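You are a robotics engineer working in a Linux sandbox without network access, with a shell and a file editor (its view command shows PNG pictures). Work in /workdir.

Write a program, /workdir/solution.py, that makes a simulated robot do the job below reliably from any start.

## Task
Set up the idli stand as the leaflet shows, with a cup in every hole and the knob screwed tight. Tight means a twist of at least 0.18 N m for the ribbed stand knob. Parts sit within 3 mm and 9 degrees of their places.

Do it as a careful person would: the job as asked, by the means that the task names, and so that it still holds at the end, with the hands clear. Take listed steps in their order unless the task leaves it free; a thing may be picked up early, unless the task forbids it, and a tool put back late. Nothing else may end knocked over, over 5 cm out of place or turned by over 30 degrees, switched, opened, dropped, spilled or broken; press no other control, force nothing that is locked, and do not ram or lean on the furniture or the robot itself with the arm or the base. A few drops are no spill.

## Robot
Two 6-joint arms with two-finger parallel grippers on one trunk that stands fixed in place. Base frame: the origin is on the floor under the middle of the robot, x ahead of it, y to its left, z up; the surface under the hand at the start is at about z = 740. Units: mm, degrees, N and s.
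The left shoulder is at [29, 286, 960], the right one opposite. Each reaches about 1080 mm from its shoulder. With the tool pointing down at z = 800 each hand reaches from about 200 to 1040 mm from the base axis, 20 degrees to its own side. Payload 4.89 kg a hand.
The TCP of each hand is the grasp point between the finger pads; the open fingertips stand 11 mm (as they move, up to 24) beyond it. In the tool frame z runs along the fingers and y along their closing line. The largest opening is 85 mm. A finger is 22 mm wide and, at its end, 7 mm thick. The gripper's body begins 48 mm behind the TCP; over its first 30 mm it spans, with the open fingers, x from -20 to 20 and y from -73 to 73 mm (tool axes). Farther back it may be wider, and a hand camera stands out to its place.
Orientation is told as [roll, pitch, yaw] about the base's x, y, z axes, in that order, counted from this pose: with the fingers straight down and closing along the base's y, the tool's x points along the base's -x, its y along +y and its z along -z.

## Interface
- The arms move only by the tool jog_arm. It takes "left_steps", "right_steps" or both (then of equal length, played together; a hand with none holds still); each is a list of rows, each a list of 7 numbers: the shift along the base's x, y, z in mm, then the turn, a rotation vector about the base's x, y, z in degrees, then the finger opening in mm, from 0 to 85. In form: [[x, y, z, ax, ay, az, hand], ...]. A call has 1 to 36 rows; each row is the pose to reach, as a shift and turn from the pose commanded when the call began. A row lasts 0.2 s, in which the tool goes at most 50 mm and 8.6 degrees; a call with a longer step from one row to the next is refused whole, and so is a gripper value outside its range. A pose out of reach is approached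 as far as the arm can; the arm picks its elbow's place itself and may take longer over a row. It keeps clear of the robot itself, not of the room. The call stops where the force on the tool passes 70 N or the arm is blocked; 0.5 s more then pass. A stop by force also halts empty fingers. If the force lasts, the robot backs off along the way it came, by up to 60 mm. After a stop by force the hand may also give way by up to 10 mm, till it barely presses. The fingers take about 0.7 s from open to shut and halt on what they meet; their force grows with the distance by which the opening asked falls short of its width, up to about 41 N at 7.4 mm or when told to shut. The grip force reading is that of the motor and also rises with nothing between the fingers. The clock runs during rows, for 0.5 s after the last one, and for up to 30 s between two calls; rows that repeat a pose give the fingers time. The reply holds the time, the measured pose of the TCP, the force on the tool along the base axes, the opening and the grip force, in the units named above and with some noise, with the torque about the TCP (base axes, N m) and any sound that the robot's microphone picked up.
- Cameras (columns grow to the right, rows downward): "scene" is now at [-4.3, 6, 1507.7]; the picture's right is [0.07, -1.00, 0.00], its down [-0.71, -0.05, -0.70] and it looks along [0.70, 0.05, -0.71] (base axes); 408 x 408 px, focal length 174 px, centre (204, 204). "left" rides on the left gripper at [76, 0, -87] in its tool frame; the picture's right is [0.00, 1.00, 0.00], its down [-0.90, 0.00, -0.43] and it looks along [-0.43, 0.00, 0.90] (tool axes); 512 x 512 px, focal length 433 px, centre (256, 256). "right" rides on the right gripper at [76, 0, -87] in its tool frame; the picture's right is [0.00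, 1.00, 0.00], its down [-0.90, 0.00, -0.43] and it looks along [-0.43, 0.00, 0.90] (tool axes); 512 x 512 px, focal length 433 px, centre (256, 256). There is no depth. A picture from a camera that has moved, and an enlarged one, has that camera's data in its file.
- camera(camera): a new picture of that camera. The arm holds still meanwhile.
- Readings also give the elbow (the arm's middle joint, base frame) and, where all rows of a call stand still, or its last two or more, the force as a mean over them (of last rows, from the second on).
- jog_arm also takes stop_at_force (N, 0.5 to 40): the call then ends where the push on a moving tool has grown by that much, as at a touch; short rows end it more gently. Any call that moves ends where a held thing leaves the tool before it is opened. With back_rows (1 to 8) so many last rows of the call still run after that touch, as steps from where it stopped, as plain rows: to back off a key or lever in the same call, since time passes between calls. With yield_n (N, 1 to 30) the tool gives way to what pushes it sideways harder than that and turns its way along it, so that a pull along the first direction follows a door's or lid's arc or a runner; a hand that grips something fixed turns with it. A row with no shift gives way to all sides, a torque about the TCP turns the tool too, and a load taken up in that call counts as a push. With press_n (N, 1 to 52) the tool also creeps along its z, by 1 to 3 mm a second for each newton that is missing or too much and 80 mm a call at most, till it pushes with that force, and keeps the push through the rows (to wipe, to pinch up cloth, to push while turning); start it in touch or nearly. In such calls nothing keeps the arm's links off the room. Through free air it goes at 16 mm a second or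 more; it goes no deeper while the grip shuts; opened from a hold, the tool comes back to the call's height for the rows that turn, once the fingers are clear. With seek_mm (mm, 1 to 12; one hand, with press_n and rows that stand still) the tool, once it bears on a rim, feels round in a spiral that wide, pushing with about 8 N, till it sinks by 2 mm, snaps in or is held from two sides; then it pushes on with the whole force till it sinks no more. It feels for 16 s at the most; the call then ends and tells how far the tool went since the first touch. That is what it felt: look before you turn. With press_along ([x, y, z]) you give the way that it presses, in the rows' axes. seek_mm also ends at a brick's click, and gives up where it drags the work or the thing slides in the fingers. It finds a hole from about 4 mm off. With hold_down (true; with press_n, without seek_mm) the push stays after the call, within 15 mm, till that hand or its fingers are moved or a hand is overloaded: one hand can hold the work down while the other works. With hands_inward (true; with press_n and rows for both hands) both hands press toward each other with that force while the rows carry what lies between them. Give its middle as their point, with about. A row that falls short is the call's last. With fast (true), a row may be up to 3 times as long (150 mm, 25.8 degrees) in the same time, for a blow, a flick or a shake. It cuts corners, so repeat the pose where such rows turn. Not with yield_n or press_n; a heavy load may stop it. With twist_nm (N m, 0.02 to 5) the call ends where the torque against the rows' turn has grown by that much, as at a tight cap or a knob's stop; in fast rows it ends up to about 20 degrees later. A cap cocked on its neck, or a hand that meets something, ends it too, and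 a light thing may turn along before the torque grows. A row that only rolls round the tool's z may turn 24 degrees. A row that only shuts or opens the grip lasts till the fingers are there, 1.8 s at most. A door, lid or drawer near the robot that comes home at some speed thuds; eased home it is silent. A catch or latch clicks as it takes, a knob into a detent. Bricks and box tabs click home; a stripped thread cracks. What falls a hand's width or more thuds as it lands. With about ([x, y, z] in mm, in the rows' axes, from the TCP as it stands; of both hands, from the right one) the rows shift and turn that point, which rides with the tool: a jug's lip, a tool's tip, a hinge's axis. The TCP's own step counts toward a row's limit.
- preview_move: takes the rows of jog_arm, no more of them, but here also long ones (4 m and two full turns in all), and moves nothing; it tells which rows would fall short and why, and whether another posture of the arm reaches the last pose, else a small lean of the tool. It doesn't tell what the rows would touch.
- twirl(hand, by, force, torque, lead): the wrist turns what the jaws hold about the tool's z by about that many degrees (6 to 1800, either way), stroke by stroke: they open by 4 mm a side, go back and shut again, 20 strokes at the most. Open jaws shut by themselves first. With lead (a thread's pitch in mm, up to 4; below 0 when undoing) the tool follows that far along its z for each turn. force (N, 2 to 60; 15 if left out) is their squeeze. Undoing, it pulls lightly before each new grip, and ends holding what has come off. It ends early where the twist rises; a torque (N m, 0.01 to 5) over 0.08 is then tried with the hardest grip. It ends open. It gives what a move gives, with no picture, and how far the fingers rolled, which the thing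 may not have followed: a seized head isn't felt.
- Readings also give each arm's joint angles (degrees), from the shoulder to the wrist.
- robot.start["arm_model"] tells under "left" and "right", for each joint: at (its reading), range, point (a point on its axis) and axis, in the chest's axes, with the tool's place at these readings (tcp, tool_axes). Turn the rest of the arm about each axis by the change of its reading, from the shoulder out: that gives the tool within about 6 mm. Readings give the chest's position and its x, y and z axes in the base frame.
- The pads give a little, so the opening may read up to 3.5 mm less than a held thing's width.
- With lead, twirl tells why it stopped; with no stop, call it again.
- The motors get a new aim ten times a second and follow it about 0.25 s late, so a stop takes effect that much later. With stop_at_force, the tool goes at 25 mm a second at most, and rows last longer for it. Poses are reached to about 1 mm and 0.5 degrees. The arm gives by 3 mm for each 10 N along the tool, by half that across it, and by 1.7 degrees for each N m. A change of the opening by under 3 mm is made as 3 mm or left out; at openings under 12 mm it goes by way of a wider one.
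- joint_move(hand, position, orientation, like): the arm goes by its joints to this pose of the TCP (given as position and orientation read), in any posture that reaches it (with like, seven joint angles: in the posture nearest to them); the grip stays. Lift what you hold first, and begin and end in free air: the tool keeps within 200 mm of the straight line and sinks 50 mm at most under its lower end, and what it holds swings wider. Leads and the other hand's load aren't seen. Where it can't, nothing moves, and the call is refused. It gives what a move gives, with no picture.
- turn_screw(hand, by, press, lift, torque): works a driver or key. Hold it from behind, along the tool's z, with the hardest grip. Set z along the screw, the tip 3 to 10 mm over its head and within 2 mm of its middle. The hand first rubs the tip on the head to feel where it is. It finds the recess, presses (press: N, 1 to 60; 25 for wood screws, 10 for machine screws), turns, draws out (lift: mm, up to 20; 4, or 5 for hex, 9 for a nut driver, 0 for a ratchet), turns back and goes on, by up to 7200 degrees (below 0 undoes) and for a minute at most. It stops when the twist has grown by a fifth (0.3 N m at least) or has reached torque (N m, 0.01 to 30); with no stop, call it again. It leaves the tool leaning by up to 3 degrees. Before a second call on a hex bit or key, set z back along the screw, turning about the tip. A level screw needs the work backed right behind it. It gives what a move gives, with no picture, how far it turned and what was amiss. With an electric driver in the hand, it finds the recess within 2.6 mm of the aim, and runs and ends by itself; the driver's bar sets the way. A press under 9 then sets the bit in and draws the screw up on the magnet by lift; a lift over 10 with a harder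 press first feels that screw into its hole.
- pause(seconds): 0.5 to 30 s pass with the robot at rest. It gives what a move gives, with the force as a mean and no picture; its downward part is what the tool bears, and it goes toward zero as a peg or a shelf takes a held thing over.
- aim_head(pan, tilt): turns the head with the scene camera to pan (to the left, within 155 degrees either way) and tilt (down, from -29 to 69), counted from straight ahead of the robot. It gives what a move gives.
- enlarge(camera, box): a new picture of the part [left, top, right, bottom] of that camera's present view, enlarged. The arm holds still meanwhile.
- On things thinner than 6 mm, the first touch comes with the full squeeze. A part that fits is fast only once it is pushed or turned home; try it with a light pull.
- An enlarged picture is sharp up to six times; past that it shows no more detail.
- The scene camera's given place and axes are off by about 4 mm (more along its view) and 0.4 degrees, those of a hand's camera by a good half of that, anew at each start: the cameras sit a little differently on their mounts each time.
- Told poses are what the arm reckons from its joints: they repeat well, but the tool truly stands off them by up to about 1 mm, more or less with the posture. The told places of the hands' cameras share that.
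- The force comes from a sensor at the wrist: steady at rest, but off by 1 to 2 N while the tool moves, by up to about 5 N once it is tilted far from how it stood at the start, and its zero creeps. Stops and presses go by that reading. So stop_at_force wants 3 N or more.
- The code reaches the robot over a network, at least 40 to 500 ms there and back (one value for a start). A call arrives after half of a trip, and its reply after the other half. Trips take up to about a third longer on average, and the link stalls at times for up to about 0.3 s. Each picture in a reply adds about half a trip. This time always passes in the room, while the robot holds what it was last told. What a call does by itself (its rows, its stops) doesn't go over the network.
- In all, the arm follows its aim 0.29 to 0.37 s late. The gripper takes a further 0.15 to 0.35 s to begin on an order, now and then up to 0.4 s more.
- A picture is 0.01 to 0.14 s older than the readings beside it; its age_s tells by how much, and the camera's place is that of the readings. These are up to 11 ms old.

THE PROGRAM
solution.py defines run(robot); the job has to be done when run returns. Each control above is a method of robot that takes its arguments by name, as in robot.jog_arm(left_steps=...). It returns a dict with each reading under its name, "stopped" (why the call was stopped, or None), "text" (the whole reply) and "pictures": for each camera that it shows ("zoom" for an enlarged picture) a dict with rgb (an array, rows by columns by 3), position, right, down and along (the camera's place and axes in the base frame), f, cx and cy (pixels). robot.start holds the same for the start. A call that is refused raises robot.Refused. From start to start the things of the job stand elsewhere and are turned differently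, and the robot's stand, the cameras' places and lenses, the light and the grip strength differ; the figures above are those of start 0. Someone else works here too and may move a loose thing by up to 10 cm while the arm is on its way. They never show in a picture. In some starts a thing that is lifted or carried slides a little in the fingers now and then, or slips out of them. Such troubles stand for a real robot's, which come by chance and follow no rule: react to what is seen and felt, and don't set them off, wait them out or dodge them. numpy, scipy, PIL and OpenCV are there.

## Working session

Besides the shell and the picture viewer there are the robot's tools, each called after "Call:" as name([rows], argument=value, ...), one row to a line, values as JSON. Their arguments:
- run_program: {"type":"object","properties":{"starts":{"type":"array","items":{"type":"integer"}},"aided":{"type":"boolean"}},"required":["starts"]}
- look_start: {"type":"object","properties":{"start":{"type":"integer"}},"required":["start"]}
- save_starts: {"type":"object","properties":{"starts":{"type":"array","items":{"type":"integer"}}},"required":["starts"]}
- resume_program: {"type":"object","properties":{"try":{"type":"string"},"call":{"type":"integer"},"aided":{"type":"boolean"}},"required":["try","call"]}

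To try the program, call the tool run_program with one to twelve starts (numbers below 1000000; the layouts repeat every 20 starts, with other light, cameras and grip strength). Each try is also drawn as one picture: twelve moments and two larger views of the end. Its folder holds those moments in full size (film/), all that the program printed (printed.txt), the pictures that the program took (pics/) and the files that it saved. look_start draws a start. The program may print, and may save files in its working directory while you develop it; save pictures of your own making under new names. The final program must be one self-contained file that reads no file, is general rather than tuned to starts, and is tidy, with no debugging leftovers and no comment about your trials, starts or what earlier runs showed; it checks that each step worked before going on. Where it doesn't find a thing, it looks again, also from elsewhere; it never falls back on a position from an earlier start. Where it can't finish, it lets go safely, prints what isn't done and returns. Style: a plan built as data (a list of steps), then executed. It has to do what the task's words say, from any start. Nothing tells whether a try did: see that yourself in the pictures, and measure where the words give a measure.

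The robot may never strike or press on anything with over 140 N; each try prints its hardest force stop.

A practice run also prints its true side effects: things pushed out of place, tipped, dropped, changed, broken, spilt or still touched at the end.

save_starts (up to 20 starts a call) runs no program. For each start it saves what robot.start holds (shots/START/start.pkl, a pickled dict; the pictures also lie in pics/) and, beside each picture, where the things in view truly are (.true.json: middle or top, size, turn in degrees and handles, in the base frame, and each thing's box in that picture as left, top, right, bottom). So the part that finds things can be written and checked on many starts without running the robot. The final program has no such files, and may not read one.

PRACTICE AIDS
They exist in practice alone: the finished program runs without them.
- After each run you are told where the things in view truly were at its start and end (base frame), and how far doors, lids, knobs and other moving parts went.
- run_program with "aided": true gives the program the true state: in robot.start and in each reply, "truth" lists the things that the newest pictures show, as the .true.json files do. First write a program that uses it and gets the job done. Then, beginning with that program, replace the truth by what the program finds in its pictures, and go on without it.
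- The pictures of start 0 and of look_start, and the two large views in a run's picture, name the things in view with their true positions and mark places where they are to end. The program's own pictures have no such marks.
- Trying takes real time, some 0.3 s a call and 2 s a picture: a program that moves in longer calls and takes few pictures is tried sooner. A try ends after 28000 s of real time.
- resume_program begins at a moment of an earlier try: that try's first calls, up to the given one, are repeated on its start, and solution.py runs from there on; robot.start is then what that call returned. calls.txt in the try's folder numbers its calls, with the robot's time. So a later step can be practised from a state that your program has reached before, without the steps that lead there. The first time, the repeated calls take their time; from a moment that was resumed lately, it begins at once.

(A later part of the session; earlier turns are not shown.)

```bash
cd /workdir && cat dev/p2_vision.py
```

```text
# ---------------------------------------------------------------------------------------------- seeing

SHADE = {"plate": "pale", "cup": "pale", "spacer": "dark", "knob": "dark"}
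LEAST_MATCH = {"leaflet": 0.4, "foot": 0.28, "plate": 0.36, "cup": 0.32, "spacer": 0.3, "knob": 0.3}
# What to look for from afar: the kinds, and the radius, height and blur of the ring that they show as.
RINGS = ((("plate",), 76, 7, 2.5), (("cup",), 26, 28, 2.5), (("spacer", "knob"), 13, 14, 4.0))


def camera_pose(picture):
    axes = np.column_stack([picture[name] for name in ("right", "down", "along")])
    return Pose(np.array(picture["position"], float), Rotation.from_matrix(axes).as_matrix())


def enlarge(robot, name, camera, point, radius):
    """A new picture of what lies within a radius of a point, from the named camera at its present pose."""
    lens = robot.start["pictures"][name]
    size, local = len(lens["rgb"]), camera.local(point)
    half = int(np.clip(lens["f"] * radius / local[2], size / 10, size / 2))
    middle = np.clip(size / 2 + lens["f"] * local[:2] / local[2], half, size - half).astype(int)
    return robot.enlarge(camera=name, box=[int(value) for value in (*(middle - half), *(middle + half))])["pictures"]["zoom"]


class View:
    """A picture with its camera's pose, corrected by `mount`, and the things that stand in the camera's way."""

    def __init__(self, picture, mount=np.zeros(6), screens=()):
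        camera = camera_pose(picture)
        self.eye = camera.world(mount[:3])
        self.axes = camera.rot @ Rotation.from_rotvec(mount[3:]).as_matrix()
        self.f = float(picture["f"])
        self.centre = np.array([picture["cx"], picture["cy"]], float) - 0.5
        self.rgb = np.asarray(picture["rgb"], np.float32)
        self.smooth = cv2.GaussianBlur(self.rgb, (0, 0), 0.7)
        self.screens = list(screens)
        self.tones = {}

    def behind(self, *screens):
        """This view with more things in the camera's way."""
        view = copy(self)
        view.screens = self.screens + list(screens)
        return view

    def tone(self, shade, blur):
        """The picture's smoothed logarithm: in colour, or high where it is pale or where it is dark."""
        level = int(np.clip(round(np.log(max(blur, 0.1) / 0.7) / np.log(1.4)), 0, 9))
        if (shade, level) not in self.tones:
            low, high = self.rgb.min(2), self.rgb.max(2)
            image = {"colour": self.rgb, "pale": low, "dark": 2 * high - low}[shade]
            image = np.log(image + 25) * (-1 if shade == "dark" else 1)
            self.tones[shade, level] = cv2.GaussianBlur(image, (0, 0), 0.7 * 1.4 ** level)
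        return self.tones[shade, level]

    def project(self, points):
        local = (points - self.eye) @ self.axes
        return self.centre + self.f * local[..., :2] / np.maximum(local[..., 2:], 1.0)

    def scale(self, point):
        """Pixels per millimetre at a point."""
        return self.f / max((point - self.eye) @ self.axes[:, 2], 30.0)

    def sight(self, point):
        """Axes whose z runs from the camera to a point."""
        along = unit(point - self.eye)
        down = unit(np.cross(along, self.axes[:, 0]))
        return np.column_stack([np.cross(down, along), down, along])

    def shows(self, points, *more_screens):
        pixels = self.project(points)
        shown = ((pixels > 2) & (pixels < np.array(self.rgb.shape[1::-1]) - 3)).all(-1)
        for screen in (*self.screens, *more_screens):
            shown[shown] = ~screen.hides(points[shown], self.eye)
        return shown

    def edges(self, part, spacing=1.0):
        """The part's edge points that are in view, and their outward normals in the picture."""
        points, along, out = part.outline(self.eye, np.clip(3.0 / self.scale(part.pos), spacing, 8.0))
        shown = self.shows(points, part)
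        points, along, out = points[shown], along[shown], out[shown]
        pixels = self.project(points)
        normal = unit(self.project(points + 0.1 * along) - pixels)[:, ::-1] * [1, -1]
        normal[((self.project(points + 0.1 * out) - pixels) * normal).sum(1) < 0] *= -1
        return points, normal


def sample(image, pixels):
    flat = pixels.reshape(-1, pixels.shape[-2], 2).astype(np.float32)
    values = cv2.remap(image, flat, None, cv2.INTER_LINEAR, borderMode=cv2.BORDER_REPLICATE)
    return values.reshape(pixels.shape[:-1] + image.shape[2:])


def contrast(view, points, normal, blur, shade):
    """How clearly the picture has an edge with the given normal at each point, from -1 to 1."""
    pixels, tone, gap = view.project(points), view.tone(shade, blur), 0.6 + 1.2 * blur
    across, along = (sample(tone, pixels - gap * way) - sample(tone, pixels + gap * way)
                     for way in (normal, normal[:, ::-1] * [1, -1]))
    if shade == "colour":
        across, along = np.sqrt((across ** 2).mean(-1)), np.sqrt((along ** 2).mean(-1))
    return (across - np.abs(along)) / (np.abs(across) + np.abs(along) + 0.12)


def match(view, part, slack=0.5, shade="colour"):
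    """How well the picture shows the part at this pose, give or take `slack`."""
    points, normal = view.edges(part)
    if len(points) < 12:
        return 0.0
    return float(contrast(view, points, normal, slack * view.scale(part.pos) / 2, shade).mean())


def search(views, part, span, frame=np.eye(3), shade="colour"):
    """The part at its best shift within a box of half-widths `span` in the frame's axes, coarse to fine."""
    span = np.asarray(span, float)
    while span.max() > 0.8:
        step = min(span.max() / (8 if np.count_nonzero(span) < 3 else 5), 8.0)
        grid = np.meshgrid(*[np.arange(-round(s / step), round(s / step) + 1) * step for s in span])
        shifts = np.stack(grid, -1).reshape(-1, 3) @ frame.T
        scores = -0.02 * np.linalg.norm(shifts, axis=1) / span.max()
        for view in views:
            points, normal = view.edges(part, max(2.0, step))
            if len(points) >= 4:
                blur = 0.55 * step * view.scale(part.pos)
                scores += contrast(view, points + shifts[:, None], normal, blur, shade).mean(1)
        part = part.shifted(shifts[scores.argmax()])
        span = np.minimum(span, 1.5 * step)
    return part


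def best_turn(views, part, angles, slack, shade="colour"):
    """The part turned about its axis by the best of the angles."""
    return max((part.spun(angle) for angle in angles), key=lambda p: sum(match(view, p, slack, shade) for view in views))


def nearest_edges(view, pixels, normal, reach):
    """For each edge point, the offset along its normal to the likeliest edge in the picture, and a weight."""
    steps = np.arange(-np.ceil(2 * reach) - 4, np.ceil(2 * reach) + 5) * 0.5
    line = pixels[:, None] + steps[:, None] * normal[:, None]
    side = normal[:, None, ::-1] * [1, -1]
    profile = sum(sample(view.smooth, line + k * side) for k in (-1, 0, 1)) / 3
    profile /= profile.mean(1, keepdims=True) + 25
    slope = np.sqrt(((profile[:, 2:] - profile[:, :-2]) ** 2).mean(2))
    left, mid, right, steps = slope[:, :-2], slope[:, 1:-1], slope[:, 2:], steps[2:-2]
    merit = np.sqrt(mid) * ((mid >= left) & (mid > right)) * np.exp(-0.5 * (steps / (0.7 * reach)) ** 2)
    pick = np.arange(len(pixels)), merit.argmax(1)
    left, mid, right = left[pick], mid[pick], right[pick]
    offset = steps[pick[1]] + 0.25 * np.clip((right - left) / np.maximum(2 * mid - left - right, 1e-6), -1, 1)
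    return offset, mid / (mid + 0.03) * (merit[pick] > 0)


def edge_equations(view, part, reach):
    """The part's edge points, their motion in the picture per mm, the motion wanted, and a weight."""
    points, normal = view.edges(part)
    if len(points) < 4:
        return np.zeros((0, 3)), np.zeros((0, 3)), np.zeros(0), np.zeros(0)
    pixels, scale = view.project(points), view.scale(part.pos)
    reach = max(1.5, reach * scale)
    offset, weight = nearest_edges(view, pixels, normal, reach)
    pull = np.stack([((view.project(points + 0.01 * e) - pixels) * normal).sum(1) / 0.01 for e in np.eye(3)], 1)
    return points, pull, offset, weight / (1 + (offset / (0.4 * reach)) ** 2) / (1 + 0.15 * scale)


def refine(views, part, doubt, frame=np.eye(3)):
    """The part fitted to the pictures' edges. `doubt` bounds its shift and its turn, in the frame's axes."""
    doubt = np.concatenate([doubt[:3], np.radians(doubt[3:])])
    change, fitted = np.zeros(6), part
    for reach in (2.0, 1.5, 1.0, 0.7, 0.5, 0.5):
        matrix, wanted = np.eye(6), -change
        for view in views:
            points, pull, offset, weight = edge_equations(view, fitted, reach)
            rows = np.hstack([pull @ frame, np.cross(points - fitted.pos, pull) @ frame]) * doubt * weight[:, None]
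            matrix, wanted = matrix + rows.T @ rows, wanted + rows.T @ (offset * weight)
        change = change + np.linalg.solve(matrix, wanted)
        shift, spin = (change * doubt).reshape(2, 3) @ frame.T
        fitted = replace(part, pos=part.pos + shift, rot=Rotation.from_rotvec(spin).as_matrix() @ part.rot)
    return replace(fitted, score=max(match(view, fitted) for view in views))


def is_seen(part):
    return part.score >= LEAST_MATCH[part.kind]


def locate(view, part, span):
    """A resting part fitted to a close picture, from a guess that is good to `span`."""
    part = search([view], part, (span, span, 0), view.sight(part.middle))
    if part.kind == "plate":
        part = best_turn([view], part, range(-45, 45, 3), 2.0)
    part = search([view], part, (3, 3, 8), view.sight(part.middle))
    spin = 3 * (part.kind == "plate")
    level = refine([view], part, (3, 3, 3, 0, 0, spin))
    tilted = refine([view], level, (3, 3, 3, 4, 4, spin))
    return tilted if tilted.score > level.score + 0.04 else level


def on_tray(view, part):
    """Whether the green tray, rather than the brown table, shows round a part."""
    ring = part.middle + (RADIUS[part.kind] + 9) * circle(32)
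    ring[:, 2] = TRAY
    ring = ring[view.shows(ring, part)]
    if len(ring) < 4:
        return True
    red, green, _ = sample(view.tone("colour", 1.0), view.project(ring)).T
    return np.median(green - red) > -0.05


def round_spots(view, shade, radius, height, blur, cell=2.5):
    """Places in the work area where the picture shows something round of this size and shade, likeliest first."""
    x, y = np.meshgrid(*[np.arange(low, high, cell) for low, high in WORK_AREA], indexing="ij")
    points = np.stack([x, y, np.full_like(x, TABLE + height)], -1)
    shown = view.shows(points[::2, ::2].reshape(-1, 3)).reshape(x[::2, ::2].shape).repeat(2, 0).repeat(2, 1)
    if not shown.any():
        return []
    flat = sample(view.tone(shade, view.scale(points[shown].mean(0))), view.project(points))
    slope = np.stack([ndimage.gaussian_filter(flat, blur / cell, order) for order in ((1, 0), (0, 1))]) * blur / cell
    slope *= shown / (np.hypot(*slope) + 0.06)
    half = int(radius / cell) + 2
    offsets = np.mgrid[-half:half + 1, -half:half + 1]
    ring = np.exp(-(np.hypot(*offsets) - radius / cell) ** 2)
    inward = (-offsets / np.maximum(np.hypot(*offsets), 1) * ring / ring.sum()).astype(np.float32)
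    score = sum(cv2.filter2D(g, -1, k, borderType=cv2.BORDER_CONSTANT) for g, k in zip(slope, inward))
    peaks = (score == ndimage.maximum_filter(score, int(1.2 * radius / cell))) & (score > 0.3) & shown
    return [np.array([*point[:2], TRAY]) for point in points[peaks][np.argsort(-score[peaks])]]


def resting(view, kind, spot):
    """A part of this kind fitted near a spot, standing on what its surroundings show."""
    span = 16 if SHADE[kind] == "dark" else 6
    part = search([view], Part.upright(kind, spot), (span, span, 0), shade=SHADE[kind])
    if kind == "plate":
        part = best_turn([view], part, range(-45, 45, 4), 4.0, "pale")
    level = TRAY if on_tray(view, part) else TABLE
    sight = part.middle - view.eye
    part = search([view], part.shifted(sight * (level - part.pos[2]) / sight[2]), (3, 3, 0))
    return refine([view], part, (2, 2, 0, 0, 0, 3 * (kind == "plate")))


def overlaps(part, others):
    return any(apart(part.middle, other.middle) < RADIUS[other.kind] + 0.6 * RADIUS[part.kind] for other in others)


def detect(views, known=()):
    """The parts that the pictures show besides the known ones, large ones first."""
    found = []
    for kinds, *ring in RINGS:
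        taken, guesses = [*known, *found], []
        for view in views:
            spots = [spot for spot in round_spots(view, SHADE[kinds[0]], *ring)
                     if not overlaps(Part.upright(kinds[0], spot), taken)]
            guesses += [resting(view, kind, spot) for spot in spots[:20] for kind in kinds]
        for guess in sorted(filter(is_seen, guesses), key=lambda part: -part.score):
            if not overlaps(guess, [*known, *found]):
                found.append(guess)
    return found


def find_leaflet(view):
    """The leaflet's pose from a picture of the table."""
    guesses = [search([view], Leaflet.upright("leaflet", (x, y, TABLE + 2), yaw), (80, 100, 0), shade="pale")
               for x, y, yaw in product((750, 900, 1050), (-150, 50, 250, 450), range(-12, 13, 6))]
    leaflet = max(guesses, key=lambda guess: match(view, guess, 8.0, "pale"))
    for _ in range(2):
        leaflet = best_turn([view], leaflet, np.arange(-3, 3.1, 0.5), 4.0, "pale")
        leaflet = search([view], leaflet, (12, 12, 0), shade="pale")
    return replace(leaflet, score=match(view, leaflet, 8.0, "pale"))


def find_stand(views, stand):
    """The stand, with what is on it, wherever the pictures show it best."""
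    plates = [part for part in stand.load if part.kind == "plate"]
    ring = (RADIUS["plate"], plates[-1].pos[2] + 3) if plates else (RADIUS["foot"], 6)
    guesses = []
    for view in views:
        for spot in [stand.pos, *round_spots(view, "pale", *ring, 2.5)[:3]]:
            guess = search([view], replace(stand, pos=np.array([*spot[:2], TABLE])), (14, 14, 0))
            if plates:
                guess = best_turn([view], guess, sorted(range(-180, 180, 6), key=abs), 3.0)
            guesses.append(refine([view], guess, (2, 2, 0, 0, 0, 3 * bool(plates))))
    return max(guesses, key=lambda guess: guess.score)


def rod_turn(views, stand, lowest):
    """The square rod's turn and how clearly it shows, from its edges above a height in pictures from two sides."""
    angles, offsets, shifts = np.arange(-45, 45, 0.5), np.arange(-9, 9, 0.05), np.arange(-2, 2, 0.05)
    heights = np.arange(lowest, ROD_SHOULDER - 3, 0.5)
    merit = np.zeros(len(angles))
    for view in views:
        toward = (view.eye - stand.pos) * [1, 1, 0]
        frame = np.column_stack([unit(np.cross(UP, toward)), unit(toward)])
        axis = stand.pos + heights[:, None] * UP
        points = axis[view.shows(axis), None] + offsets[:, None] * frame[:, 0]
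        if len(points) < 20:
            return stand.yaw, 0.0
        slope = np.gradient(sample(view.tone("colour", 1.0), view.project(points)), 0.05, axis=1)
        slope = np.sqrt((ndimage.uniform_filter1d(slope, 9, axis=0) ** 2).mean(2))
        profile = (slope / (slope + 0.25)).mean(0)
        for index, angle in enumerate(angles):
            across, nearer = (ROD_CORNERS @ turn("z", angle).T @ frame).T
            across = across / (1 - nearer / np.linalg.norm(toward))
            edges = np.array([across.min(), across.max(), across[nearer.argmax()]])
            weights = [1, 1, 0.4 * min(np.abs(edges[:2] - edges[2]).min(), 1)]
            strength = np.interp(edges + shifts[:, None], offsets, profile) - np.median(profile)
            merit[index] += (strength @ weights).max() / len(views)
    return stand.yaw + wrap(angles[merit.argmax()] - stand.yaw, 90), merit.max()


def calibrate(views, part):
    """How a hand's camera sits on its mount, from pictures of one resting part, and where that part is."""
    spread = np.array([3, 3, 4, *np.radians([0.3] * 3), 20, 20, 0.3])
    seen = []
    for view in views:
        found = locate(view, part, 20)
        if not is_seen(found):
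            raise Trouble(f"the {part.kind} does not show from all sides")
        points, pull, offset, weight = edge_equations(view, found, 0.7)
        yaw = wrap(found.yaw - part.yaw, 90)
        seen.append((view, (points - found.pos) @ turn("z", yaw), points, pull, offset, weight * np.sqrt(30 / len(points))))

    def misfit(scaled):
        x = scaled * spread
        pose = Pose(part.pos + [*x[6:8], 0], turn("z", np.degrees(x[8]) * (part.kind == "plate")))
        errors = [scaled]
        for view, shape, points, pull, offset, weight in seen:
            in_camera = ((pose.world(shape) - view.eye) @ view.axes - x[:3]) @ Rotation.from_rotvec(x[3:6]).as_matrix()
            errors.append((((view.eye + in_camera @ view.axes.T - points) * pull).sum(1) - offset) * weight)
        return np.concatenate(errors)

    fit = least_squares(misfit, np.zeros(9), loss="soft_l1")
    if np.sqrt((fit.fun[9:] ** 2).sum() / len(views)) > 2.0:
        raise Trouble(f"the pictures of the {part.kind} disagree")
    x = fit.x * spread
    return x[:6], part.shifted([*x[6:8], 0])
```

```bash
cd /workdir && cat dev/p3_hand.py dev/p4_arm.py
```

```text
# ---------------------------------------------------------------------------------------------- the hand and the arm

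DOWN = np.diag([-1.0, 1.0, -1.0])
SIDE = {"left": 1.0, "right": -1.0}
SHOULDER = {hand: np.array([60.0, 420.0 * side, 960.0]) for hand, side in SIDE.items()}
WRIST_BACK, WRIST_LINK, WRIST_OFFSET, ARM_REACH = 242.0, 99.7, 133.3, 808.0
TRAY_RIM = TABLE + 12.0


def attitude(yaw, lean=0.0):
    """The tool turned from straight down by `yaw`, and leaning back so that its camera comes lower."""
    return turn("z", yaw) @ turn("y", -lean) @ DOWN


def backed(pose, distance):
    """The tool drawn back along its fingers."""
    return pose.shifted(-distance * pose.rot[:, 2])


def fingertip(opening):
    """How far the fingertips stand beyond the TCP."""
    return 24.3 - 13.3 * (opening / 85.0) ** 2.3


def hand_boxes(opening):
    """One half of the hand as boxes in the tool frame; the first three make up a finger."""
    half, tip = opening / 2, fingertip(opening)
    return np.array([[[-11, half, tip - 38], [11, half + 7.5, tip]],
                     [[-8, half, tip - 45], [8, half + 14.5, tip - 6]],
                     [[-20, half, -50], [20, min(half + 45, 73), tip - 38]],
                     [[-20, -1, -100], [20, 73, -48]],
                     [[-55.5, -16, -126], [-30, 16, -81.5]],
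                     [[37, -16, -123], [72, 16, -108]],
                     [[64, -16, -120], [100, 16, -82]]])


@dataclass(eq=False)
class Fingers(Pose):
    """The fingers as they stand in the way of their hand's camera."""
    opening: float

    def hides(self, points, eye):
        start = self.local(points)
        way = self.local(eye) - start
        hidden = np.zeros(len(points), bool)
        for mirror, (low, high) in product(([1, 1, 1], [1, -1, 1]), hand_boxes(self.opening)[:3]):
            enter, leave = slab(start * mirror, way * mirror, low - [1.5, 0.7, 1.5], high + 1.5)
            hidden |= np.minimum(leave.min(1), 1) > np.maximum(enter.max(1), 0)
        return hidden


def heading(hand, point):
    """The way that an arm points when its wrist is over a point."""
    way = point - SHOULDER[hand]
    return bearing(way) + SIDE[hand] * np.degrees(np.arcsin(min(WRIST_OFFSET / np.hypot(*way[:2]), 1)))


def wrist_chain(hand, pose):
    """The middle line of the gripper's body and the wrist, or None where the arm cannot take the pose."""
    wrist = backed(pose, WRIST_BACK).pos
    ahead, across, _ = turn("z", heading(hand, wrist)).T
    link = np.cross(across, pose.rot[:, 2])
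    joint = wrist + WRIST_LINK * unit(link)
    stretch = np.hypot((joint - SHOULDER[hand]) @ ahead, joint[2] - SHOULDER[hand][2])
    if not 230 < stretch < ARM_REACH or np.linalg.norm(link) < 0.45 or abs(bearing(link @ pose.rot)) > 165:
        return None
    return np.array([backed(pose, 138).pos, wrist, joint, joint + SIDE[hand] * WRIST_OFFSET * across])


def blend(hand, start, goal, stride=40.0, swing=7.0):
    """Poses in even steps from after `start` to `goal`, with the wrist rolling the way that it can."""
    ends = []
    for pose in (start, goal):
        axis = np.cross(-UP, pose.rot[:, 2])
        lean = unit(axis) * (180 - pose.tilt)
        roll = bearing((Rotation.from_rotvec(-lean, degrees=True).as_matrix() @ pose.rot @ DOWN)[:, 0])
        ahead = heading(hand, pose.pos)
        ends.append(np.array([*pose.pos, *lean @ turn("z", roll), ahead + wrap(roll - ahead)]))
    change = ends[1] - ends[0]
    count = max(np.linalg.norm(change[:3]) / stride, (np.linalg.norm(change[3:6]) + abs(change[6])) / swing, 1)
    return [Pose(row[:3], turn("z", row[6]) @ Rotation.from_rotvec(row[3:6], degrees=True).as_matrix() @ DOWN)
            for row in np.linspace(*ends, int(np.ceil(count)) + 1)[1:]]


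class Room:
    """What a hand has to keep clear of."""
    AMPLE = 22.0

    def __init__(self, hand, things):
        self.hand = hand
        self.points = np.vstack([thing.skin() for thing in things])

    def clearance(self, pose, opening, held=None):
        """The least gap between the hand, with what it holds, and the things; far below 0 if out of reach."""
        chain = wrist_chain(self.hand, pose)
        if chain is None:
            return -100.0
        boxes = hand_boxes(opening)
        lowest = pose.pos[2] + boxes.mean(1) * [1, np.sign(-pose.rot[2, 1]), 1] @ pose.rot[2]
        lowest -= (boxes[:, 1] - boxes[:, 0]) @ np.abs(pose.rot[2]) / 2
        gaps = [self.AMPLE, 8 * (lowest[:2].min() - TABLE), lowest[2:].min() - TRAY_RIM, chain[:, 2].min() - 50 - TRAY_RIM]
        for first, second, radius in zip(chain, chain[1:], (40, 52, 52)):
            share = np.clip((self.points - first) @ (second - first) / ((second - first) ** 2).sum(), 0, 1)
            gaps.append(np.linalg.norm(self.points - first - share[:, None] * (second - first), axis=1).min() - radius)
        local = pose.local(self.points)
        local = local[np.linalg.norm(local - [15, 0, -40], axis=1) < 175]
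        if len(local):
            mirrored = np.where([False, True, False], np.abs(local), local)[:, None]
            beyond = np.maximum(boxes[:, 0] - mirrored, mirrored - boxes[:, 1])
            gaps.append((np.linalg.norm(np.maximum(beyond, 0), axis=2) + np.minimum(beyond.max(2), 0)).min())
            if held:
                gaps.append(held.distance(local).min())
        return min(gaps)

    def route(self, start, goal, opening, held):
        """The corners of the lowest way that keeps clear: up, across and down, drawn in where the arm is short."""
        ends = [(pose.pos, self.clearance(pose, opening, held)) for pose in (start, goal)]
        best, best_margin = None, -np.inf
        for rise, pull in product((0, 30, 60, 100, 140, 180, 230, 290), (0, 60, 130)):
            level = max(start.pos[2], goal.pos[2], min(start.pos[2], goal.pos[2]) + rise)
            corners = [pose.shifted(pull * unit((SHOULDER[self.hand] - pose.pos) * [1, 1, 0]) + (level - pose.pos[2]) * UP)
                       for pose in (start, goal)]
            margin = np.inf
            for first, second in zip([start, *corners], [*corners, goal]):
                for pose in blend(self.hand, first, second, 20.0, 7.0):
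                    wanted = min(self.AMPLE, *[gap + 0.15 * np.linalg.norm(pose.pos - pos) for pos, gap in ends]) - 2
                    gap = self.clearance(pose, opening, held)
                    margin = min(margin, gap - wanted if gap > min(wanted, 3.0) else -np.inf)
                    if margin <= best_margin:
                        break
            if margin > best_margin:
                best, best_margin = corners, margin
            if margin >= 0:
                break
        if best is None:
            raise Trouble(f"the {self.hand} hand has no clear way")
        return best


class Arm:
    """One arm with its hand and camera. `camera` and `held`, the part in the fingers, are in the tool frame."""
    TOUCH = 5.0

    def __init__(self, robot, hand):
        self.robot, self.hand = robot, hand
        self.read(robot.start)
        self.camera = self.pose.relative(camera_pose(robot.start["pictures"][hand]))
        self.mount, self.held = np.zeros(6), None
        self.opening = min(self.width, 85.0)

    def read(self, reply):
        def reading(name):
            return np.array(reply[f"{self.hand}_{name}"], float)

        self.pose = Pose(reading("position"), Rotation.from_euler("xyz", reading("orientation"), degrees=True).as_matrix() @ DOWN)
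        self.width, self.force, self.moment = float(reading("width")), reading("force"), reading("moment")
        return reply

    def follow(self, poses, **guards):
        """Moves through the poses; tells why it was stopped, if it was."""
        while poses:
            rows = []
            for pose in poses[:36]:
                spin = rotvec(pose.rot @ self.pose.rot.T)
                if np.linalg.norm(spin) > 115:
                    break
                rows.append([float(value) for value in (*(pose.pos - self.pose.pos), *spin, self.opening)])
            stopped = self.read(self.robot.jog_arm(**{f"{self.hand}_steps": rows}, **guards))["stopped"]
            self.check_hold()
            if stopped:
                return stopped
            poses = poses[len(rows):]
        return None

    def check_hold(self):
        if self.held and self.width < GRIPS[self.held.kind].width - 6:
            kind, self.held = self.held.kind, None
            raise Trouble(f"the {kind} has slipped out of the {self.hand} hand")

    def move(self, *corners):
        """Goes through free air by way of the corners."""
        poses = []
        for start, goal in zip((self.pose, *corners), corners):
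            poses += blend(self.hand, start, goal) + [goal]
        stopped = self.follow(poses)
        if stopped or np.linalg.norm(self.pose.pos - corners[-1].pos) > 6:
            raise Trouble(f"the {self.hand} hand did not arrive ({stopped or 'it fell short'})")

    def feel(self, goal, stride=5.0, force=TOUCH):
        """Goes slowly toward a pose; tells whether it touched something on the way."""
        return bool(self.follow(blend(self.hand, self.pose, goal, stride, 3.0), stop_at_force=force))

    def grip(self, opening):
        self.opening = opening
        self.follow([self.pose] * 2)

    def look(self, point, radius):
        picture = enlarge(self.robot, self.hand, self.pose.carry(self.camera), point, radius)
        self.pose = camera_pose(picture).carry(self.camera.inverse())
        return View(picture, self.mount, [Fingers(self.pose.pos, self.pose.rot, self.width)])

    def measure_held(self, view):
        """Finds how the part really sits in the fingers."""
        part = self.pose.carry(self.held)
        closing = self.pose.rot[:, 1]
        ahead = unit(np.cross(closing, part.rot[:, 2]))
        frame = np.column_stack([ahead, closing, np.cross(ahead, closing)])
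        part = search([view], part, (6, 1, 8), frame)
        part = refine([view], part, (2, 0.5, 2, 0.3, 2, 2 * (part.kind == "plate")), frame)
        if not is_seen(part):
            raise Trouble(f"the {part.kind} does not show in the {self.hand} hand")
        self.held = self.pose.relative(part)
```

```bash
cd /workdir && cat dev/p5_job.py
```

```text
# ---------------------------------------------------------------------------------------------- the plan

@dataclass(frozen=True)
class Grip:
    """How a kind of part is taken: the fingers' middle line meets its axis at `height`, and no fingertip gets
    below `floor`. `spare` is the room between the open fingers and the part, `leans` are the tool's leans."""
    width: float
    height: float
    floor: float
    spare: float
    leans: tuple

    def pose(self, yaw, lean):
        """The tool's pose in the part's frame."""
        bite = (self.height - self.floor - 11 * np.sin(np.radians(abs(lean)))) / np.cos(np.radians(lean))
        return backed(Pose(self.height * UP, attitude(yaw, lean)), fingertip(self.width) - bite)


GRIPS = {
    "spacer": Grip(22.6, 20, 9, 20, (37,)),
    "plate": Grip(20.8, 19, 5.5, 20, (37,)),
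    "cup": Grip(52.1, 20, 12.5, 12, (0, 15, 28, 40)),
    "knob": Grip(29.2, 25, 14, 18, (0, 20, 37)),
}


@dataclass(frozen=True)
class Step:
    """One step of the job. `seat` is where a part's underside goes: over the foot, or for a cup over its plate."""
    action: str
    name: str
    kind: str = ""
    seat: tuple = ()


def make_plan():
    steps, level = [Step("inspect", "find the foot and its rod")], FOOT_SEAT
    for tier in (1, 2, 3):
        for kind in ("spacer", "plate"):
            steps.append(Step("add", f"slide {kind} {tier} down the rod", kind, (0, 0, level)))
            level += HEIGHT[kind]
        for number, hole in enumerate(HOLES, 1):
            steps.append(Step("add", f"set cup {number} into plate {tier}", "cup", (*hole[:2], -CUP_SINK)))
        steps.append(Step("inspect", f"check tier {tier}"))
    steps.append(Step("screw", "screw the knob tight", "knob", (0, 0, level)))
    steps.append(Step("leave", "draw the hands clear"))
    return steps


# ---------------------------------------------------------------------------------------------- the job

PARKED = {"left": Pose(np.array([430.0, 560.0, 1060.0]), DOWN), "right": Pose(np.array([430.0, -480.0, 1060.0]), DOWN)}
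SURVEY_AT = ((720.0, 520.0), (800.0, 130.0), (720.0, -260.0))
SWEEP_AT = tuple(product((540.0, 750.0, 960.0), (-420.0, -190.0, 40.0, 270.0, 500.0, 700.0)))
STAND_OFF = 60.0
GOOD_GAP, LEAST_GAP = 9.0, 2.5
KNOB_ON_STUD = 158.0
NUDGES = [radius * way for radius, count in ((1.0, 6), (2.0, 8)) for way in circle(count)]
TIGHT, TIGHTEN_TO = 0.18, 0.33
TRIES = 6


@dataclass
class Grasp:
    score: float
    arm: Arm
    part: Part
    tool: Pose


class Job:
    def __init__(self, robot, plan):
        self.robot = robot
        self.arms = {hand: Arm(robot, hand) for hand in SIDE}
        self.wanted = Counter(step.kind for step in plan if step.kind)
        self.stand = Stand.upright("foot", (*SURVEY_AT[1], TABLE))
        self.leaflet, self.loose = None, []
        self.free_spots, self.false_finds, self.scene_errors = [], [], []
        self.level, self.surveyed, self.rod_known = TABLE, False, False

    # ------------------------------------------------------------------ moving about

    def things(self, *but):
        return [thing for thing in (self.stand, self.leaflet, *self.loose) if thing not in but]

    def room(self, arm, *but):
        return Room(arm.hand, self.things(*but))

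    def park(self, arm):
        if np.linalg.norm(arm.pose.pos - PARKED[arm.hand].pos) > 10:
            route = self.room(arm).route(arm.pose, PARKED[arm.hand], arm.width, arm.held) if self.leaflet else []
            arm.move(*route, PARKED[arm.hand])

    def travel(self, arm, goal):
        """Takes a hand to a pose by a clear way, feeling its way down near the stand."""
        for other in self.arms.values():
            if other is not arm:
                self.park(other)
        corners = self.room(arm).route(arm.pose, goal, arm.width if arm.held else arm.opening, arm.held)
        if apart(goal.pos, self.stand.pos) > 230:
            arm.move(*corners, goal)
            return
        arm.move(*corners)
        if arm.feel(goal, force=10.0):
            arm.move(corners[-1])
            raise Trouble(f"the {arm.hand} hand met something on its way")

    def viewpoint(self, arm, point, distance, lean, turns):
        """A free pose from which the hand's camera faces a point; `turns` are tried in their order."""
        room = self.room(arm)
        for farther, angle in product((0, 50), turns):
            rot = attitude(heading(arm.hand, point) + angle, lean)
            pose = Pose(point - rot @ arm.camera.world((distance + farther) * UP), rot)
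            if room.clearance(pose, arm.opening) > 15:
                return pose
        return None

    def view_of(self, arm, point, radius, distance, lean, turns):
        pose = self.viewpoint(arm, point, distance, lean, turns)
        if pose is None:
            raise Trouble(f"the {arm.hand} camera has no free place to look from")
        self.travel(arm, pose)
        return arm.look(point, radius)

    # ------------------------------------------------------------------ finding things

    def missing(self):
        return self.wanted - Counter(part.kind for part in (*self.stand.load, *self.loose))

    def scene_views(self):
        self.robot.aim_head(pan=8, tilt=45)
        camera = camera_pose(self.robot.camera(camera="scene")["pictures"]["scene"])
        mount = np.concatenate([self.scene_error() @ camera.rot, np.zeros(3)])
        return [View(enlarge(self.robot, "scene", camera, np.array([*spot, TABLE + 30]), 350), mount) for spot in SURVEY_AT]

    def scene_error(self):
        return np.mean(self.scene_errors or [np.zeros(3)], 0)

    def survey(self):
        """Finds the leaflet, the stand and the loose parts from the head, and from the hands where that fails."""
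        for arm in self.arms.values():
            arm.grip(85.0)
            self.park(arm)
        views = self.scene_views()
        leaflet = max(map(find_leaflet, views), key=lambda guess: guess.score)
        stand = find_stand(views, self.stand)
        if not (is_seen(leaflet) and is_seen(stand)):
            raise Trouble("the stand or the leaflet behind it does not show")
        self.rod_known &= apart(stand.pos, self.stand.pos) < 8
        self.leaflet, self.stand, self.loose = leaflet, stand, []
        found = detect([view.behind(leaflet, stand) for view in views], [stand])
        self.take_in(part for part in found if not overlaps(part, [p for p in self.false_finds if p.kind == part.kind]))
        for arm in self.arms.values():
            if not arm.mount.any():
                self.calibrate(arm)
        self.sweep()
        self.surveyed = True

    def take_in(self, parts):
        for part in parts:
            if self.missing()[part.kind]:
                self.loose.append(part)

    def calibrate(self, arm):
        """Learns how the hand's camera sits, and by how much the head's camera is off."""
        stations = ((0, (-80, -60, -40)), (0, (0,)), (0, (80, 60, 40)), (30, (0, 30, -30)))
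        for part in sorted(self.loose, key=lambda p: (SHADE[p.kind] == "dark", apart(p.pos, SHOULDER[arm.hand]))):
            if part.tilt < 1 and all(self.viewpoint(arm, part.middle, 250, *station) for station in stations):
                views = [self.view_of(arm, part.middle, RADIUS[part.kind] + 40, 250, *station) for station in stations]
                arm.mount, found = calibrate(views, part)
                before = self.scene_error()
                self.scene_errors.append(before + found.pos - part.pos)
                shift = self.scene_error() - before
                self.stand, self.leaflet, *self.loose = [thing.shifted(shift) for thing in self.things()]
                return
        raise Trouble(f"the {arm.hand} camera has nothing to look at")

    def sweep(self):
        """Looks over the table with the hands' cameras while parts are missing, first where their like stand."""
        spots = [np.array([*spot, TABLE]) for spot in SWEEP_AT]
        while spots and self.missing():
            shade = SHADE[next(iter(self.missing()))]
            alike = [part.pos for part in (*self.loose, *self.free_spots) if SHADE[part.kind] == shade] or [self.stand.pos]
            spot = spots.pop(int(np.argmin([apart(spot, np.median(alike, 0)) for spot in spots])))
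            for arm in sorted(self.arms.values(), key=lambda a: apart(spot, SHOULDER[a.hand])):
                station = (330, 15, (0, -30, 30, -60, 60))
                if self.viewpoint(arm, spot, *station):
                    view = self.view_of(arm, spot, 300, *station).behind(*self.things())
                    self.take_in(detect([view], [self.stand, *self.loose]))
                    break

    def follow_stand(self, view, span, from_above):
        """Fits the stand anew to a close picture; its height and its turn only if that shows it from above."""
        stand = self.stand.shifted((self.level - self.stand.pos[2]) * UP)
        plate = any(part.kind == "plate" for part in stand.load)
        stand = search([view], stand, (span, span, 0))
        if from_above:
            stand = search([view], stand, (2, 2, 4), view.sight(stand.members()[-1].pos))
        stand = refine([view], stand, (2, 2, 2 * from_above, 0, 0, 3 * (from_above and plate)))
        if not is_seen(stand):
            self.rod_known = False
            raise Trouble("the stand is not where it was")
        self.stand = stand

    def inspect(self, step=None):
        """Measures the stand and the turn of its rod, and checks the cups of the top plate."""
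        arm = self.arms["left"]
        arm.grip(85.0)
        top = max([FOOT_SEAT] + [part.pos[2] + HEIGHT[part.kind] for part in self.stand.load if part.kind != "knob"])
        view = self.view_of(arm, self.stand.pos + top * UP, 100, 300, 15, (0, -20, 20, -40, 40))
        self.follow_stand(view, 14, True)
        for cup in self.stand.load[-4:]:
            if cup.kind == "cup" and self.stand.load[-1].kind == "cup":
                self.check_seated(view, cup, [part for part in self.stand.load if part is not cup])
        if top < ROD_SHOULDER - 20:
            point = self.stand.pos + (ROD_SHOULDER - 15) * UP
            views = [self.view_of(arm, point, 42, 210, 37, turns) for turns in ((-20, -30, -40), (15, 25, 35))]
            yaw, clarity = rod_turn(views, self.stand, top + 12)
            if clarity < 0.35:
                raise Trouble("the turn of the rod does not show")
            stand = replace(self.stand, rot=turn("z", yaw))
            stand = replace(stand, load=tuple(stand.relative(part) for part in self.stand.members()[1:]))
            self.stand = refine([view, *views], stand, (2, 2, 2, 0, 0, 0))
            self.level = self.stand.pos[2]
        self.rod_known = True

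    def check_seated(self, view, part, others):
        """A part of the stand as the picture shows it, if it sits where it should; both in the stand's frame."""
        seat = self.stand.carry(part)
        view = view.behind(replace(self.stand, load=tuple(others)))
        found = refine([view], search([view], seat, (2, 2, 4)), (1, 1, 1, 2, 2, 3 * (part.kind == "plate")))
        if not is_seen(found) or np.linalg.norm(found.middle - seat.middle) > 3 or found.tilt > 7:
            raise Trouble(f"the {part.kind} does not sit in its place")
        return part.spun(wrap(found.yaw - seat.yaw)) if part.kind == "plate" else part

    # ------------------------------------------------------------------ choosing a grasp

    def rise(self, seat):
        """How far over its seat a part is held before it is lowered."""
        on_rod = apart(seat.pos, self.stand.pos) < 5
        return TABLE + HEIGHT["foot"] + 12 - seat.pos[2] if on_rod else 40.0

    def rate(self, arm, room, poses, opening):
        """How well the arm can take these poses: the gap that it leaves, less a little for a wrist rolled far."""
        gap = np.inf
        for pose in poses:
            gap = min(gap, room.clearance(pose, opening))
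            if gap < LEAST_GAP:
                return -np.inf
        roll = wrap(bearing(-poses[0].rot[:, 0]) - heading(arm.hand, poses[0].pos))
        return min(gap, GOOD_GAP) - abs(roll) / 90

    def seating(self, arm, room, held, seat):
        """The rating of the best way to seat a held part, and the seat turned as that way has it."""
        tool, rise, grip = held.inverse(), self.rise(seat), GRIPS[held.kind]
        on_stud = held.kind == "knob" and apart(seat.pos, self.stand.pos) < 5
        if on_stud and (tool.tilt < 176.5 or np.hypot(*tool.world(held.middle[2] * UP)[:2]) > 1.5):
            return -np.inf, seat
        options = []
        for spin in range(0, 360, 90 if held.kind == "plate" else 10):
            pose = seat.spun(spin).carry(tool)
            poses = (pose, pose.shifted(rise * UP), backed(pose, STAND_OFF / 2), backed(pose, STAND_OFF))
            options.append((self.rate(arm, room, poses, grip.width + grip.spare), seat.spun(spin)))
        return max(options, key=lambda option: option[0])

    def grasp(self, arm, part, seat):
        """The best grasp by which this arm can take a part and also seat it, if there is one."""
        grip, room, seatings, options = GRIPS[part.kind], self.room(arm, part), {}, []
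        for lean, yaw in product(grip.leans, range(0, 360, 10)):
            tool = grip.pose(yaw, lean)
            key = lean, yaw % 90 * (part.kind == "plate")
            if key not in seatings:
                seatings[key] = self.seating(arm, room, tool.relative(Part.upright(part.kind, (0, 0, 0))), seat)[0]
            if seatings[key] > -np.inf:
                pose = part.carry(tool)
                poses = (pose, backed(pose, STAND_OFF / 2), backed(pose, STAND_OFF), pose.shifted(40 * UP))
                score = self.rate(arm, room, poses, grip.width + grip.spare) + seatings[key] - lean / 40
                options.append(Grasp(score, arm, part, pose))
        return max((option for option in options if option.score > -np.inf), key=lambda o: o.score, default=None)

    def candidates(self, kind):
        """The arms and parts to try: the right arm for cups, taking first those that the left one could not reach."""
        parts = sorted((part for part in self.loose if part.kind == kind), key=lambda p: apart(p.pos, SHOULDER["left"]))
        by_left = [(self.arms["left"], part) for part in parts]
        by_right = [(self.arms["right"], part) for part in reversed(parts)]
        return by_right + by_left if kind == "cup" else by_left + by_right

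    def choose(self, kind, seat):
        """The first good grasp that takes a part of this kind to the seat, else the best one."""
        best = None
        for arm, part in self.candidates(kind):
            grasp = self.grasp(arm, part, seat)
            if grasp and (best is None or grasp.score > best.score):
                best = grasp
            if best and best.score > 2 * GOOD_GAP - 5:
                break
        return best

    def spots_for(self, part):
        """Places that parts were taken from and that have room for this one, nearest to the stand first."""
        spots = [Part.upright(part.kind, spot.pos, part.yaw) for spot in self.free_spots
                 if RADIUS[spot.kind] >= RADIUS[part.kind] - 5]
        free = [spot for spot in spots if all(apart(spot.pos, other.pos) > RADIUS[part.kind] + RADIUS[other.kind] + 8
                                              for other in (self.stand, *self.loose))]
        return sorted(free, key=lambda spot: apart(spot.pos, self.stand.pos))

    # ------------------------------------------------------------------ handling parts

    def take(self, grasp, seat):
        """Looks at the part from close by, takes it and lifts it."""
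        arm, part, grip = grasp.arm, grasp.part, GRIPS[grasp.part.kind]
        arm.grip(grip.width + grip.spare)
        for _ in range(3):
            self.travel(arm, backed(grasp.tool, STAND_OFF))
            view = arm.look(part.middle, RADIUS[part.kind] + 28).behind(*self.things(part))
            kinds = [kind for kind in SHADE if kind == part.kind or SHADE[kind] == SHADE[part.kind] == "dark"]
            found = max((locate(view, replace(part, kind=kind), 20) for kind in kinds), key=lambda p: p.score)
            if not is_seen(found) or found.kind != part.kind:
                self.false_finds.append(part)
                raise Trouble(f"the {part.kind} is not where it was seen")
            self.loose[self.loose.index(part)] = found
            part, aim, grasp = found, grasp.tool, self.regrasp(grasp, found, seat)
            if np.linalg.norm(grasp.tool.pos - aim.pos) < 8 and np.linalg.norm(rotvec(grasp.tool.rot @ aim.rot.T)) < 12:
                break
        else:
            raise Trouble(f"the {part.kind} does not keep its place")
        arm.move(backed(grasp.tool, 35))
        if arm.feel(grasp.tool) and np.linalg.norm(arm.pose.pos - grasp.tool.pos) > 2.5:
            arm.move(backed(arm.pose, STAND_OFF))
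            raise Trouble(f"the fingers met something beside the {part.kind}")
        arm.grip(0.0)
        if abs(arm.width - grip.width) > 2.5:
            self.let_go(arm, grip.width + grip.spare)
            raise Trouble(f"the fingers did not close on the {part.kind}")
        held = arm.pose.relative(part)
        arm.held = held.shifted([0, -held.world(grip.height * UP)[1], 0])
        self.loose.remove(part)
        if part.tilt < 1:
            self.free_spots.append(part)
        arm.move(arm.pose.shifted(40 * UP))

    def regrasp(self, grasp, found, seat):
        """The grasp carried over to where the part was found, or a new one if that no longer fits."""
        grip = GRIPS[found.kind]
        tool = found.carry(grasp.part.relative(grasp.tool))
        if self.rate(grasp.arm, self.room(grasp.arm, found), [tool], grip.width + grip.spare) > -np.inf:
            return replace(grasp, part=found, tool=tool)
        grasp = self.grasp(grasp.arm, found, seat)
        if grasp is None:
            raise Trouble(f"the {found.kind} cannot be taken where it is")
        return grasp

    def let_go(self, arm, opening):
        arm.held = None
        arm.grip(opening)
        arm.move(backed(arm.pose, STAND_OFF))

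    def lower(self, arm, seat):
        """Lowers the held part till it rests on its seat; where it catches, tries a little to the side."""
        goal = seat.carry(arm.held.inverse())
        start = goal.shifted(min(self.rise(seat), arm.pose.pos[2] - goal.pos[2]) * UP)
        arm.move(start)
        at_rest, aim = arm.force, goal
        for nudge in NUDGES:
            if not (arm.feel(aim.shifted(5 * UP)) if arm.pose.pos[2] > goal.pos[2] + 7 else False) \
                    and not arm.feel(aim.shifted(-5 * UP), stride=2.0):
                break
            if arm.pose.pos[2] - goal.pos[2] < 3:
                return
            push = (arm.force - at_rest) * [1, 1, 0]
            aim = aim.shifted(0.7 * unit(push)) if np.linalg.norm(push) > 1.5 else goal.shifted(nudge)
            arm.move(aim.shifted((arm.pose.pos[2] + 3 - aim.pos[2]) * UP))
        arm.feel(aim.shifted(start.pos - goal.pos), force=15.0)
        raise Trouble(f"the {seat.kind} does not find its seat")

    def bring(self, arm, seat, on_stand):
        """Carries the held part over its seat, measures both once more, and sets the part down. Gives the seat."""
        for _ in range(2):
            score, seat = self.seating(arm, self.room(arm), arm.held, seat)
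            if score == -np.inf:
                raise Trouble(f"the {seat.kind} cannot be seated as it is held")
            self.travel(arm, seat.shifted(self.rise(seat) * UP).carry(arm.held.inverse()))
            view = arm.look(seat.pos, 300)
            if on_stand:
                local = self.stand.relative(seat)
                self.follow_stand(view.behind(arm.pose.carry(arm.held)), 7, seat.kind in ("cup", "knob"))
                seat = self.stand.carry(local)
            arm.measure_held(view.behind(self.stand))
            pose = seat.carry(arm.held.inverse())
            if self.rate(arm, self.room(arm), [pose], arm.width) > -np.inf \
                    and self.seating(arm, self.room(arm), arm.held, seat)[0] > -np.inf:
                self.lower(arm, seat)
                return seat
        raise Trouble(f"the {seat.kind} cannot be seated as it is held")

    def put_down(self, arm, spot):
        grip = GRIPS[spot.kind]
        self.loose.append(self.bring(arm, spot, on_stand=False))
        self.let_go(arm, grip.width + grip.spare)

    def stage(self, kind, seat):
        """Moves a part to a free spot from which a hand can take it to the seat."""
        for arm, part in self.candidates(kind):
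            for spot in self.spots_for(part):
                grasp = self.grasp(arm, part, spot)
                if grasp and any(self.grasp(other, spot, seat) for other in self.arms.values()):
                    self.take(grasp, spot)
                    self.put_down(arm, spot)
                    return
        raise Trouble(f"no {kind} can be brought to its seat" if self.candidates(kind) else f"no {kind} is found")

    def fetch(self, kind, seat):
        """Sets a part of this kind on a seat of the stand, still held. Gives the arm and the seat."""
        if self.choose(kind, seat) is None:
            self.stage(kind, seat)
        grasp = self.choose(kind, seat)
        if grasp is None:
            raise Trouble(f"no {kind} can be brought to its seat")
        self.take(grasp, seat)
        return grasp.arm, self.bring(grasp.arm, seat, on_stand=True)

    # ------------------------------------------------------------------ the steps

    def add(self, step):
        plates = [part for part in self.stand.members() if part.kind == "plate"]
        base, grip = plates[-1] if step.kind == "cup" else self.stand, GRIPS[step.kind]
        arm, seat = self.fetch(step.kind, base.carry(Part.upright(step.kind, step.seat)))
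        self.let_go(arm, grip.width + grip.spare)
        part, others = self.stand.relative(seat), self.stand.load
        self.stand = replace(self.stand, load=(*others, part))
        view = arm.look(seat.middle, 90)
        self.follow_stand(view, 3, step.kind == "cup")
        self.stand = replace(self.stand, load=(*others, self.check_seated(view, part, others)))

    def screw(self, step):
        arm, seat = self.fetch("knob", self.stand.carry(Part.upright("knob", (0, 0, KNOB_ON_STUD))))
        arm.held, arm.opening = None, GRIPS["knob"].width + GRIPS["knob"].spare
        for _ in range(5):
            reply = arm.read(self.robot.twirl(hand=arm.hand, by=1440, lead=1.0, torque=0.15))
            if "twist at the wrist rose" in reply["text"]:
                break
        else:
            raise Trouble("the knob does not come home")
        axis = Pose(np.array([*self.stand.pos[:2], arm.pose.pos[2]]), attitude(heading(arm.hand, self.stand.pos) + 40))
        arm.move(axis)
        arm.grip(0.0)
        arm.follow([arm.pose] * 3, press_n=20.0)
        loose = arm.moment[2]
        arm.follow(blend(arm.hand, arm.pose, arm.pose.spun(100), swing=3.0), press_n=20.0, twist_nm=TIGHTEN_TO)
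        twist = arm.moment[2] - loose
        self.let_go(arm, 60.0)
        knob, others = Part.upright("knob", step.seat), self.stand.load
        self.stand = replace(self.stand, load=(*others, knob))
        view = self.view_of(arm, self.stand.carry(knob).middle, 90, 220, 37, (0, -20, 20))
        self.follow_stand(view, 5, True)
        self.check_seated(view, knob, others)
        if twist < TIGHT:
            raise Trouble("the knob is not tight")

    def leave(self, step=None):
        for arm in self.arms.values():
            self.park(arm)

    def free_hands(self):
        """Sets down whatever a hand still holds."""
        for arm in self.arms.values():
            if arm.held:
                spots = self.spots_for(arm.pose.carry(arm.held))
                spot = next((s for s in spots if self.seating(arm, self.room(arm), arm.held, s)[0] > -np.inf), None)
                if spot is None:
                    raise Trouble(f"there is no place to put the {arm.held.kind} down")
                self.put_down(arm, spot)

    def perform(self, step):
        """Does one step; after trouble it frees the hands, looks afresh and tries again."""
        for _ in range(TRIES):
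            try:
                self.free_hands()
                if not self.surveyed:
                    self.survey()
                if not self.rod_known and step.action != "inspect":
                    self.inspect()
                getattr(self, step.action)(step)
                return True
            except (Trouble, self.robot.Refused) as trouble:
                print(f"{step.name}: {trouble}")
                self.surveyed = False
        return False


def run(robot):
    plan = make_plan()
    job = Job(robot, plan)
    for index, step in enumerate(plan):
        if not job.perform(step):
            print("Not done: " + "; ".join(step.name for step in plan[index:]))
            return
    print("The idli stand is set up.")
```

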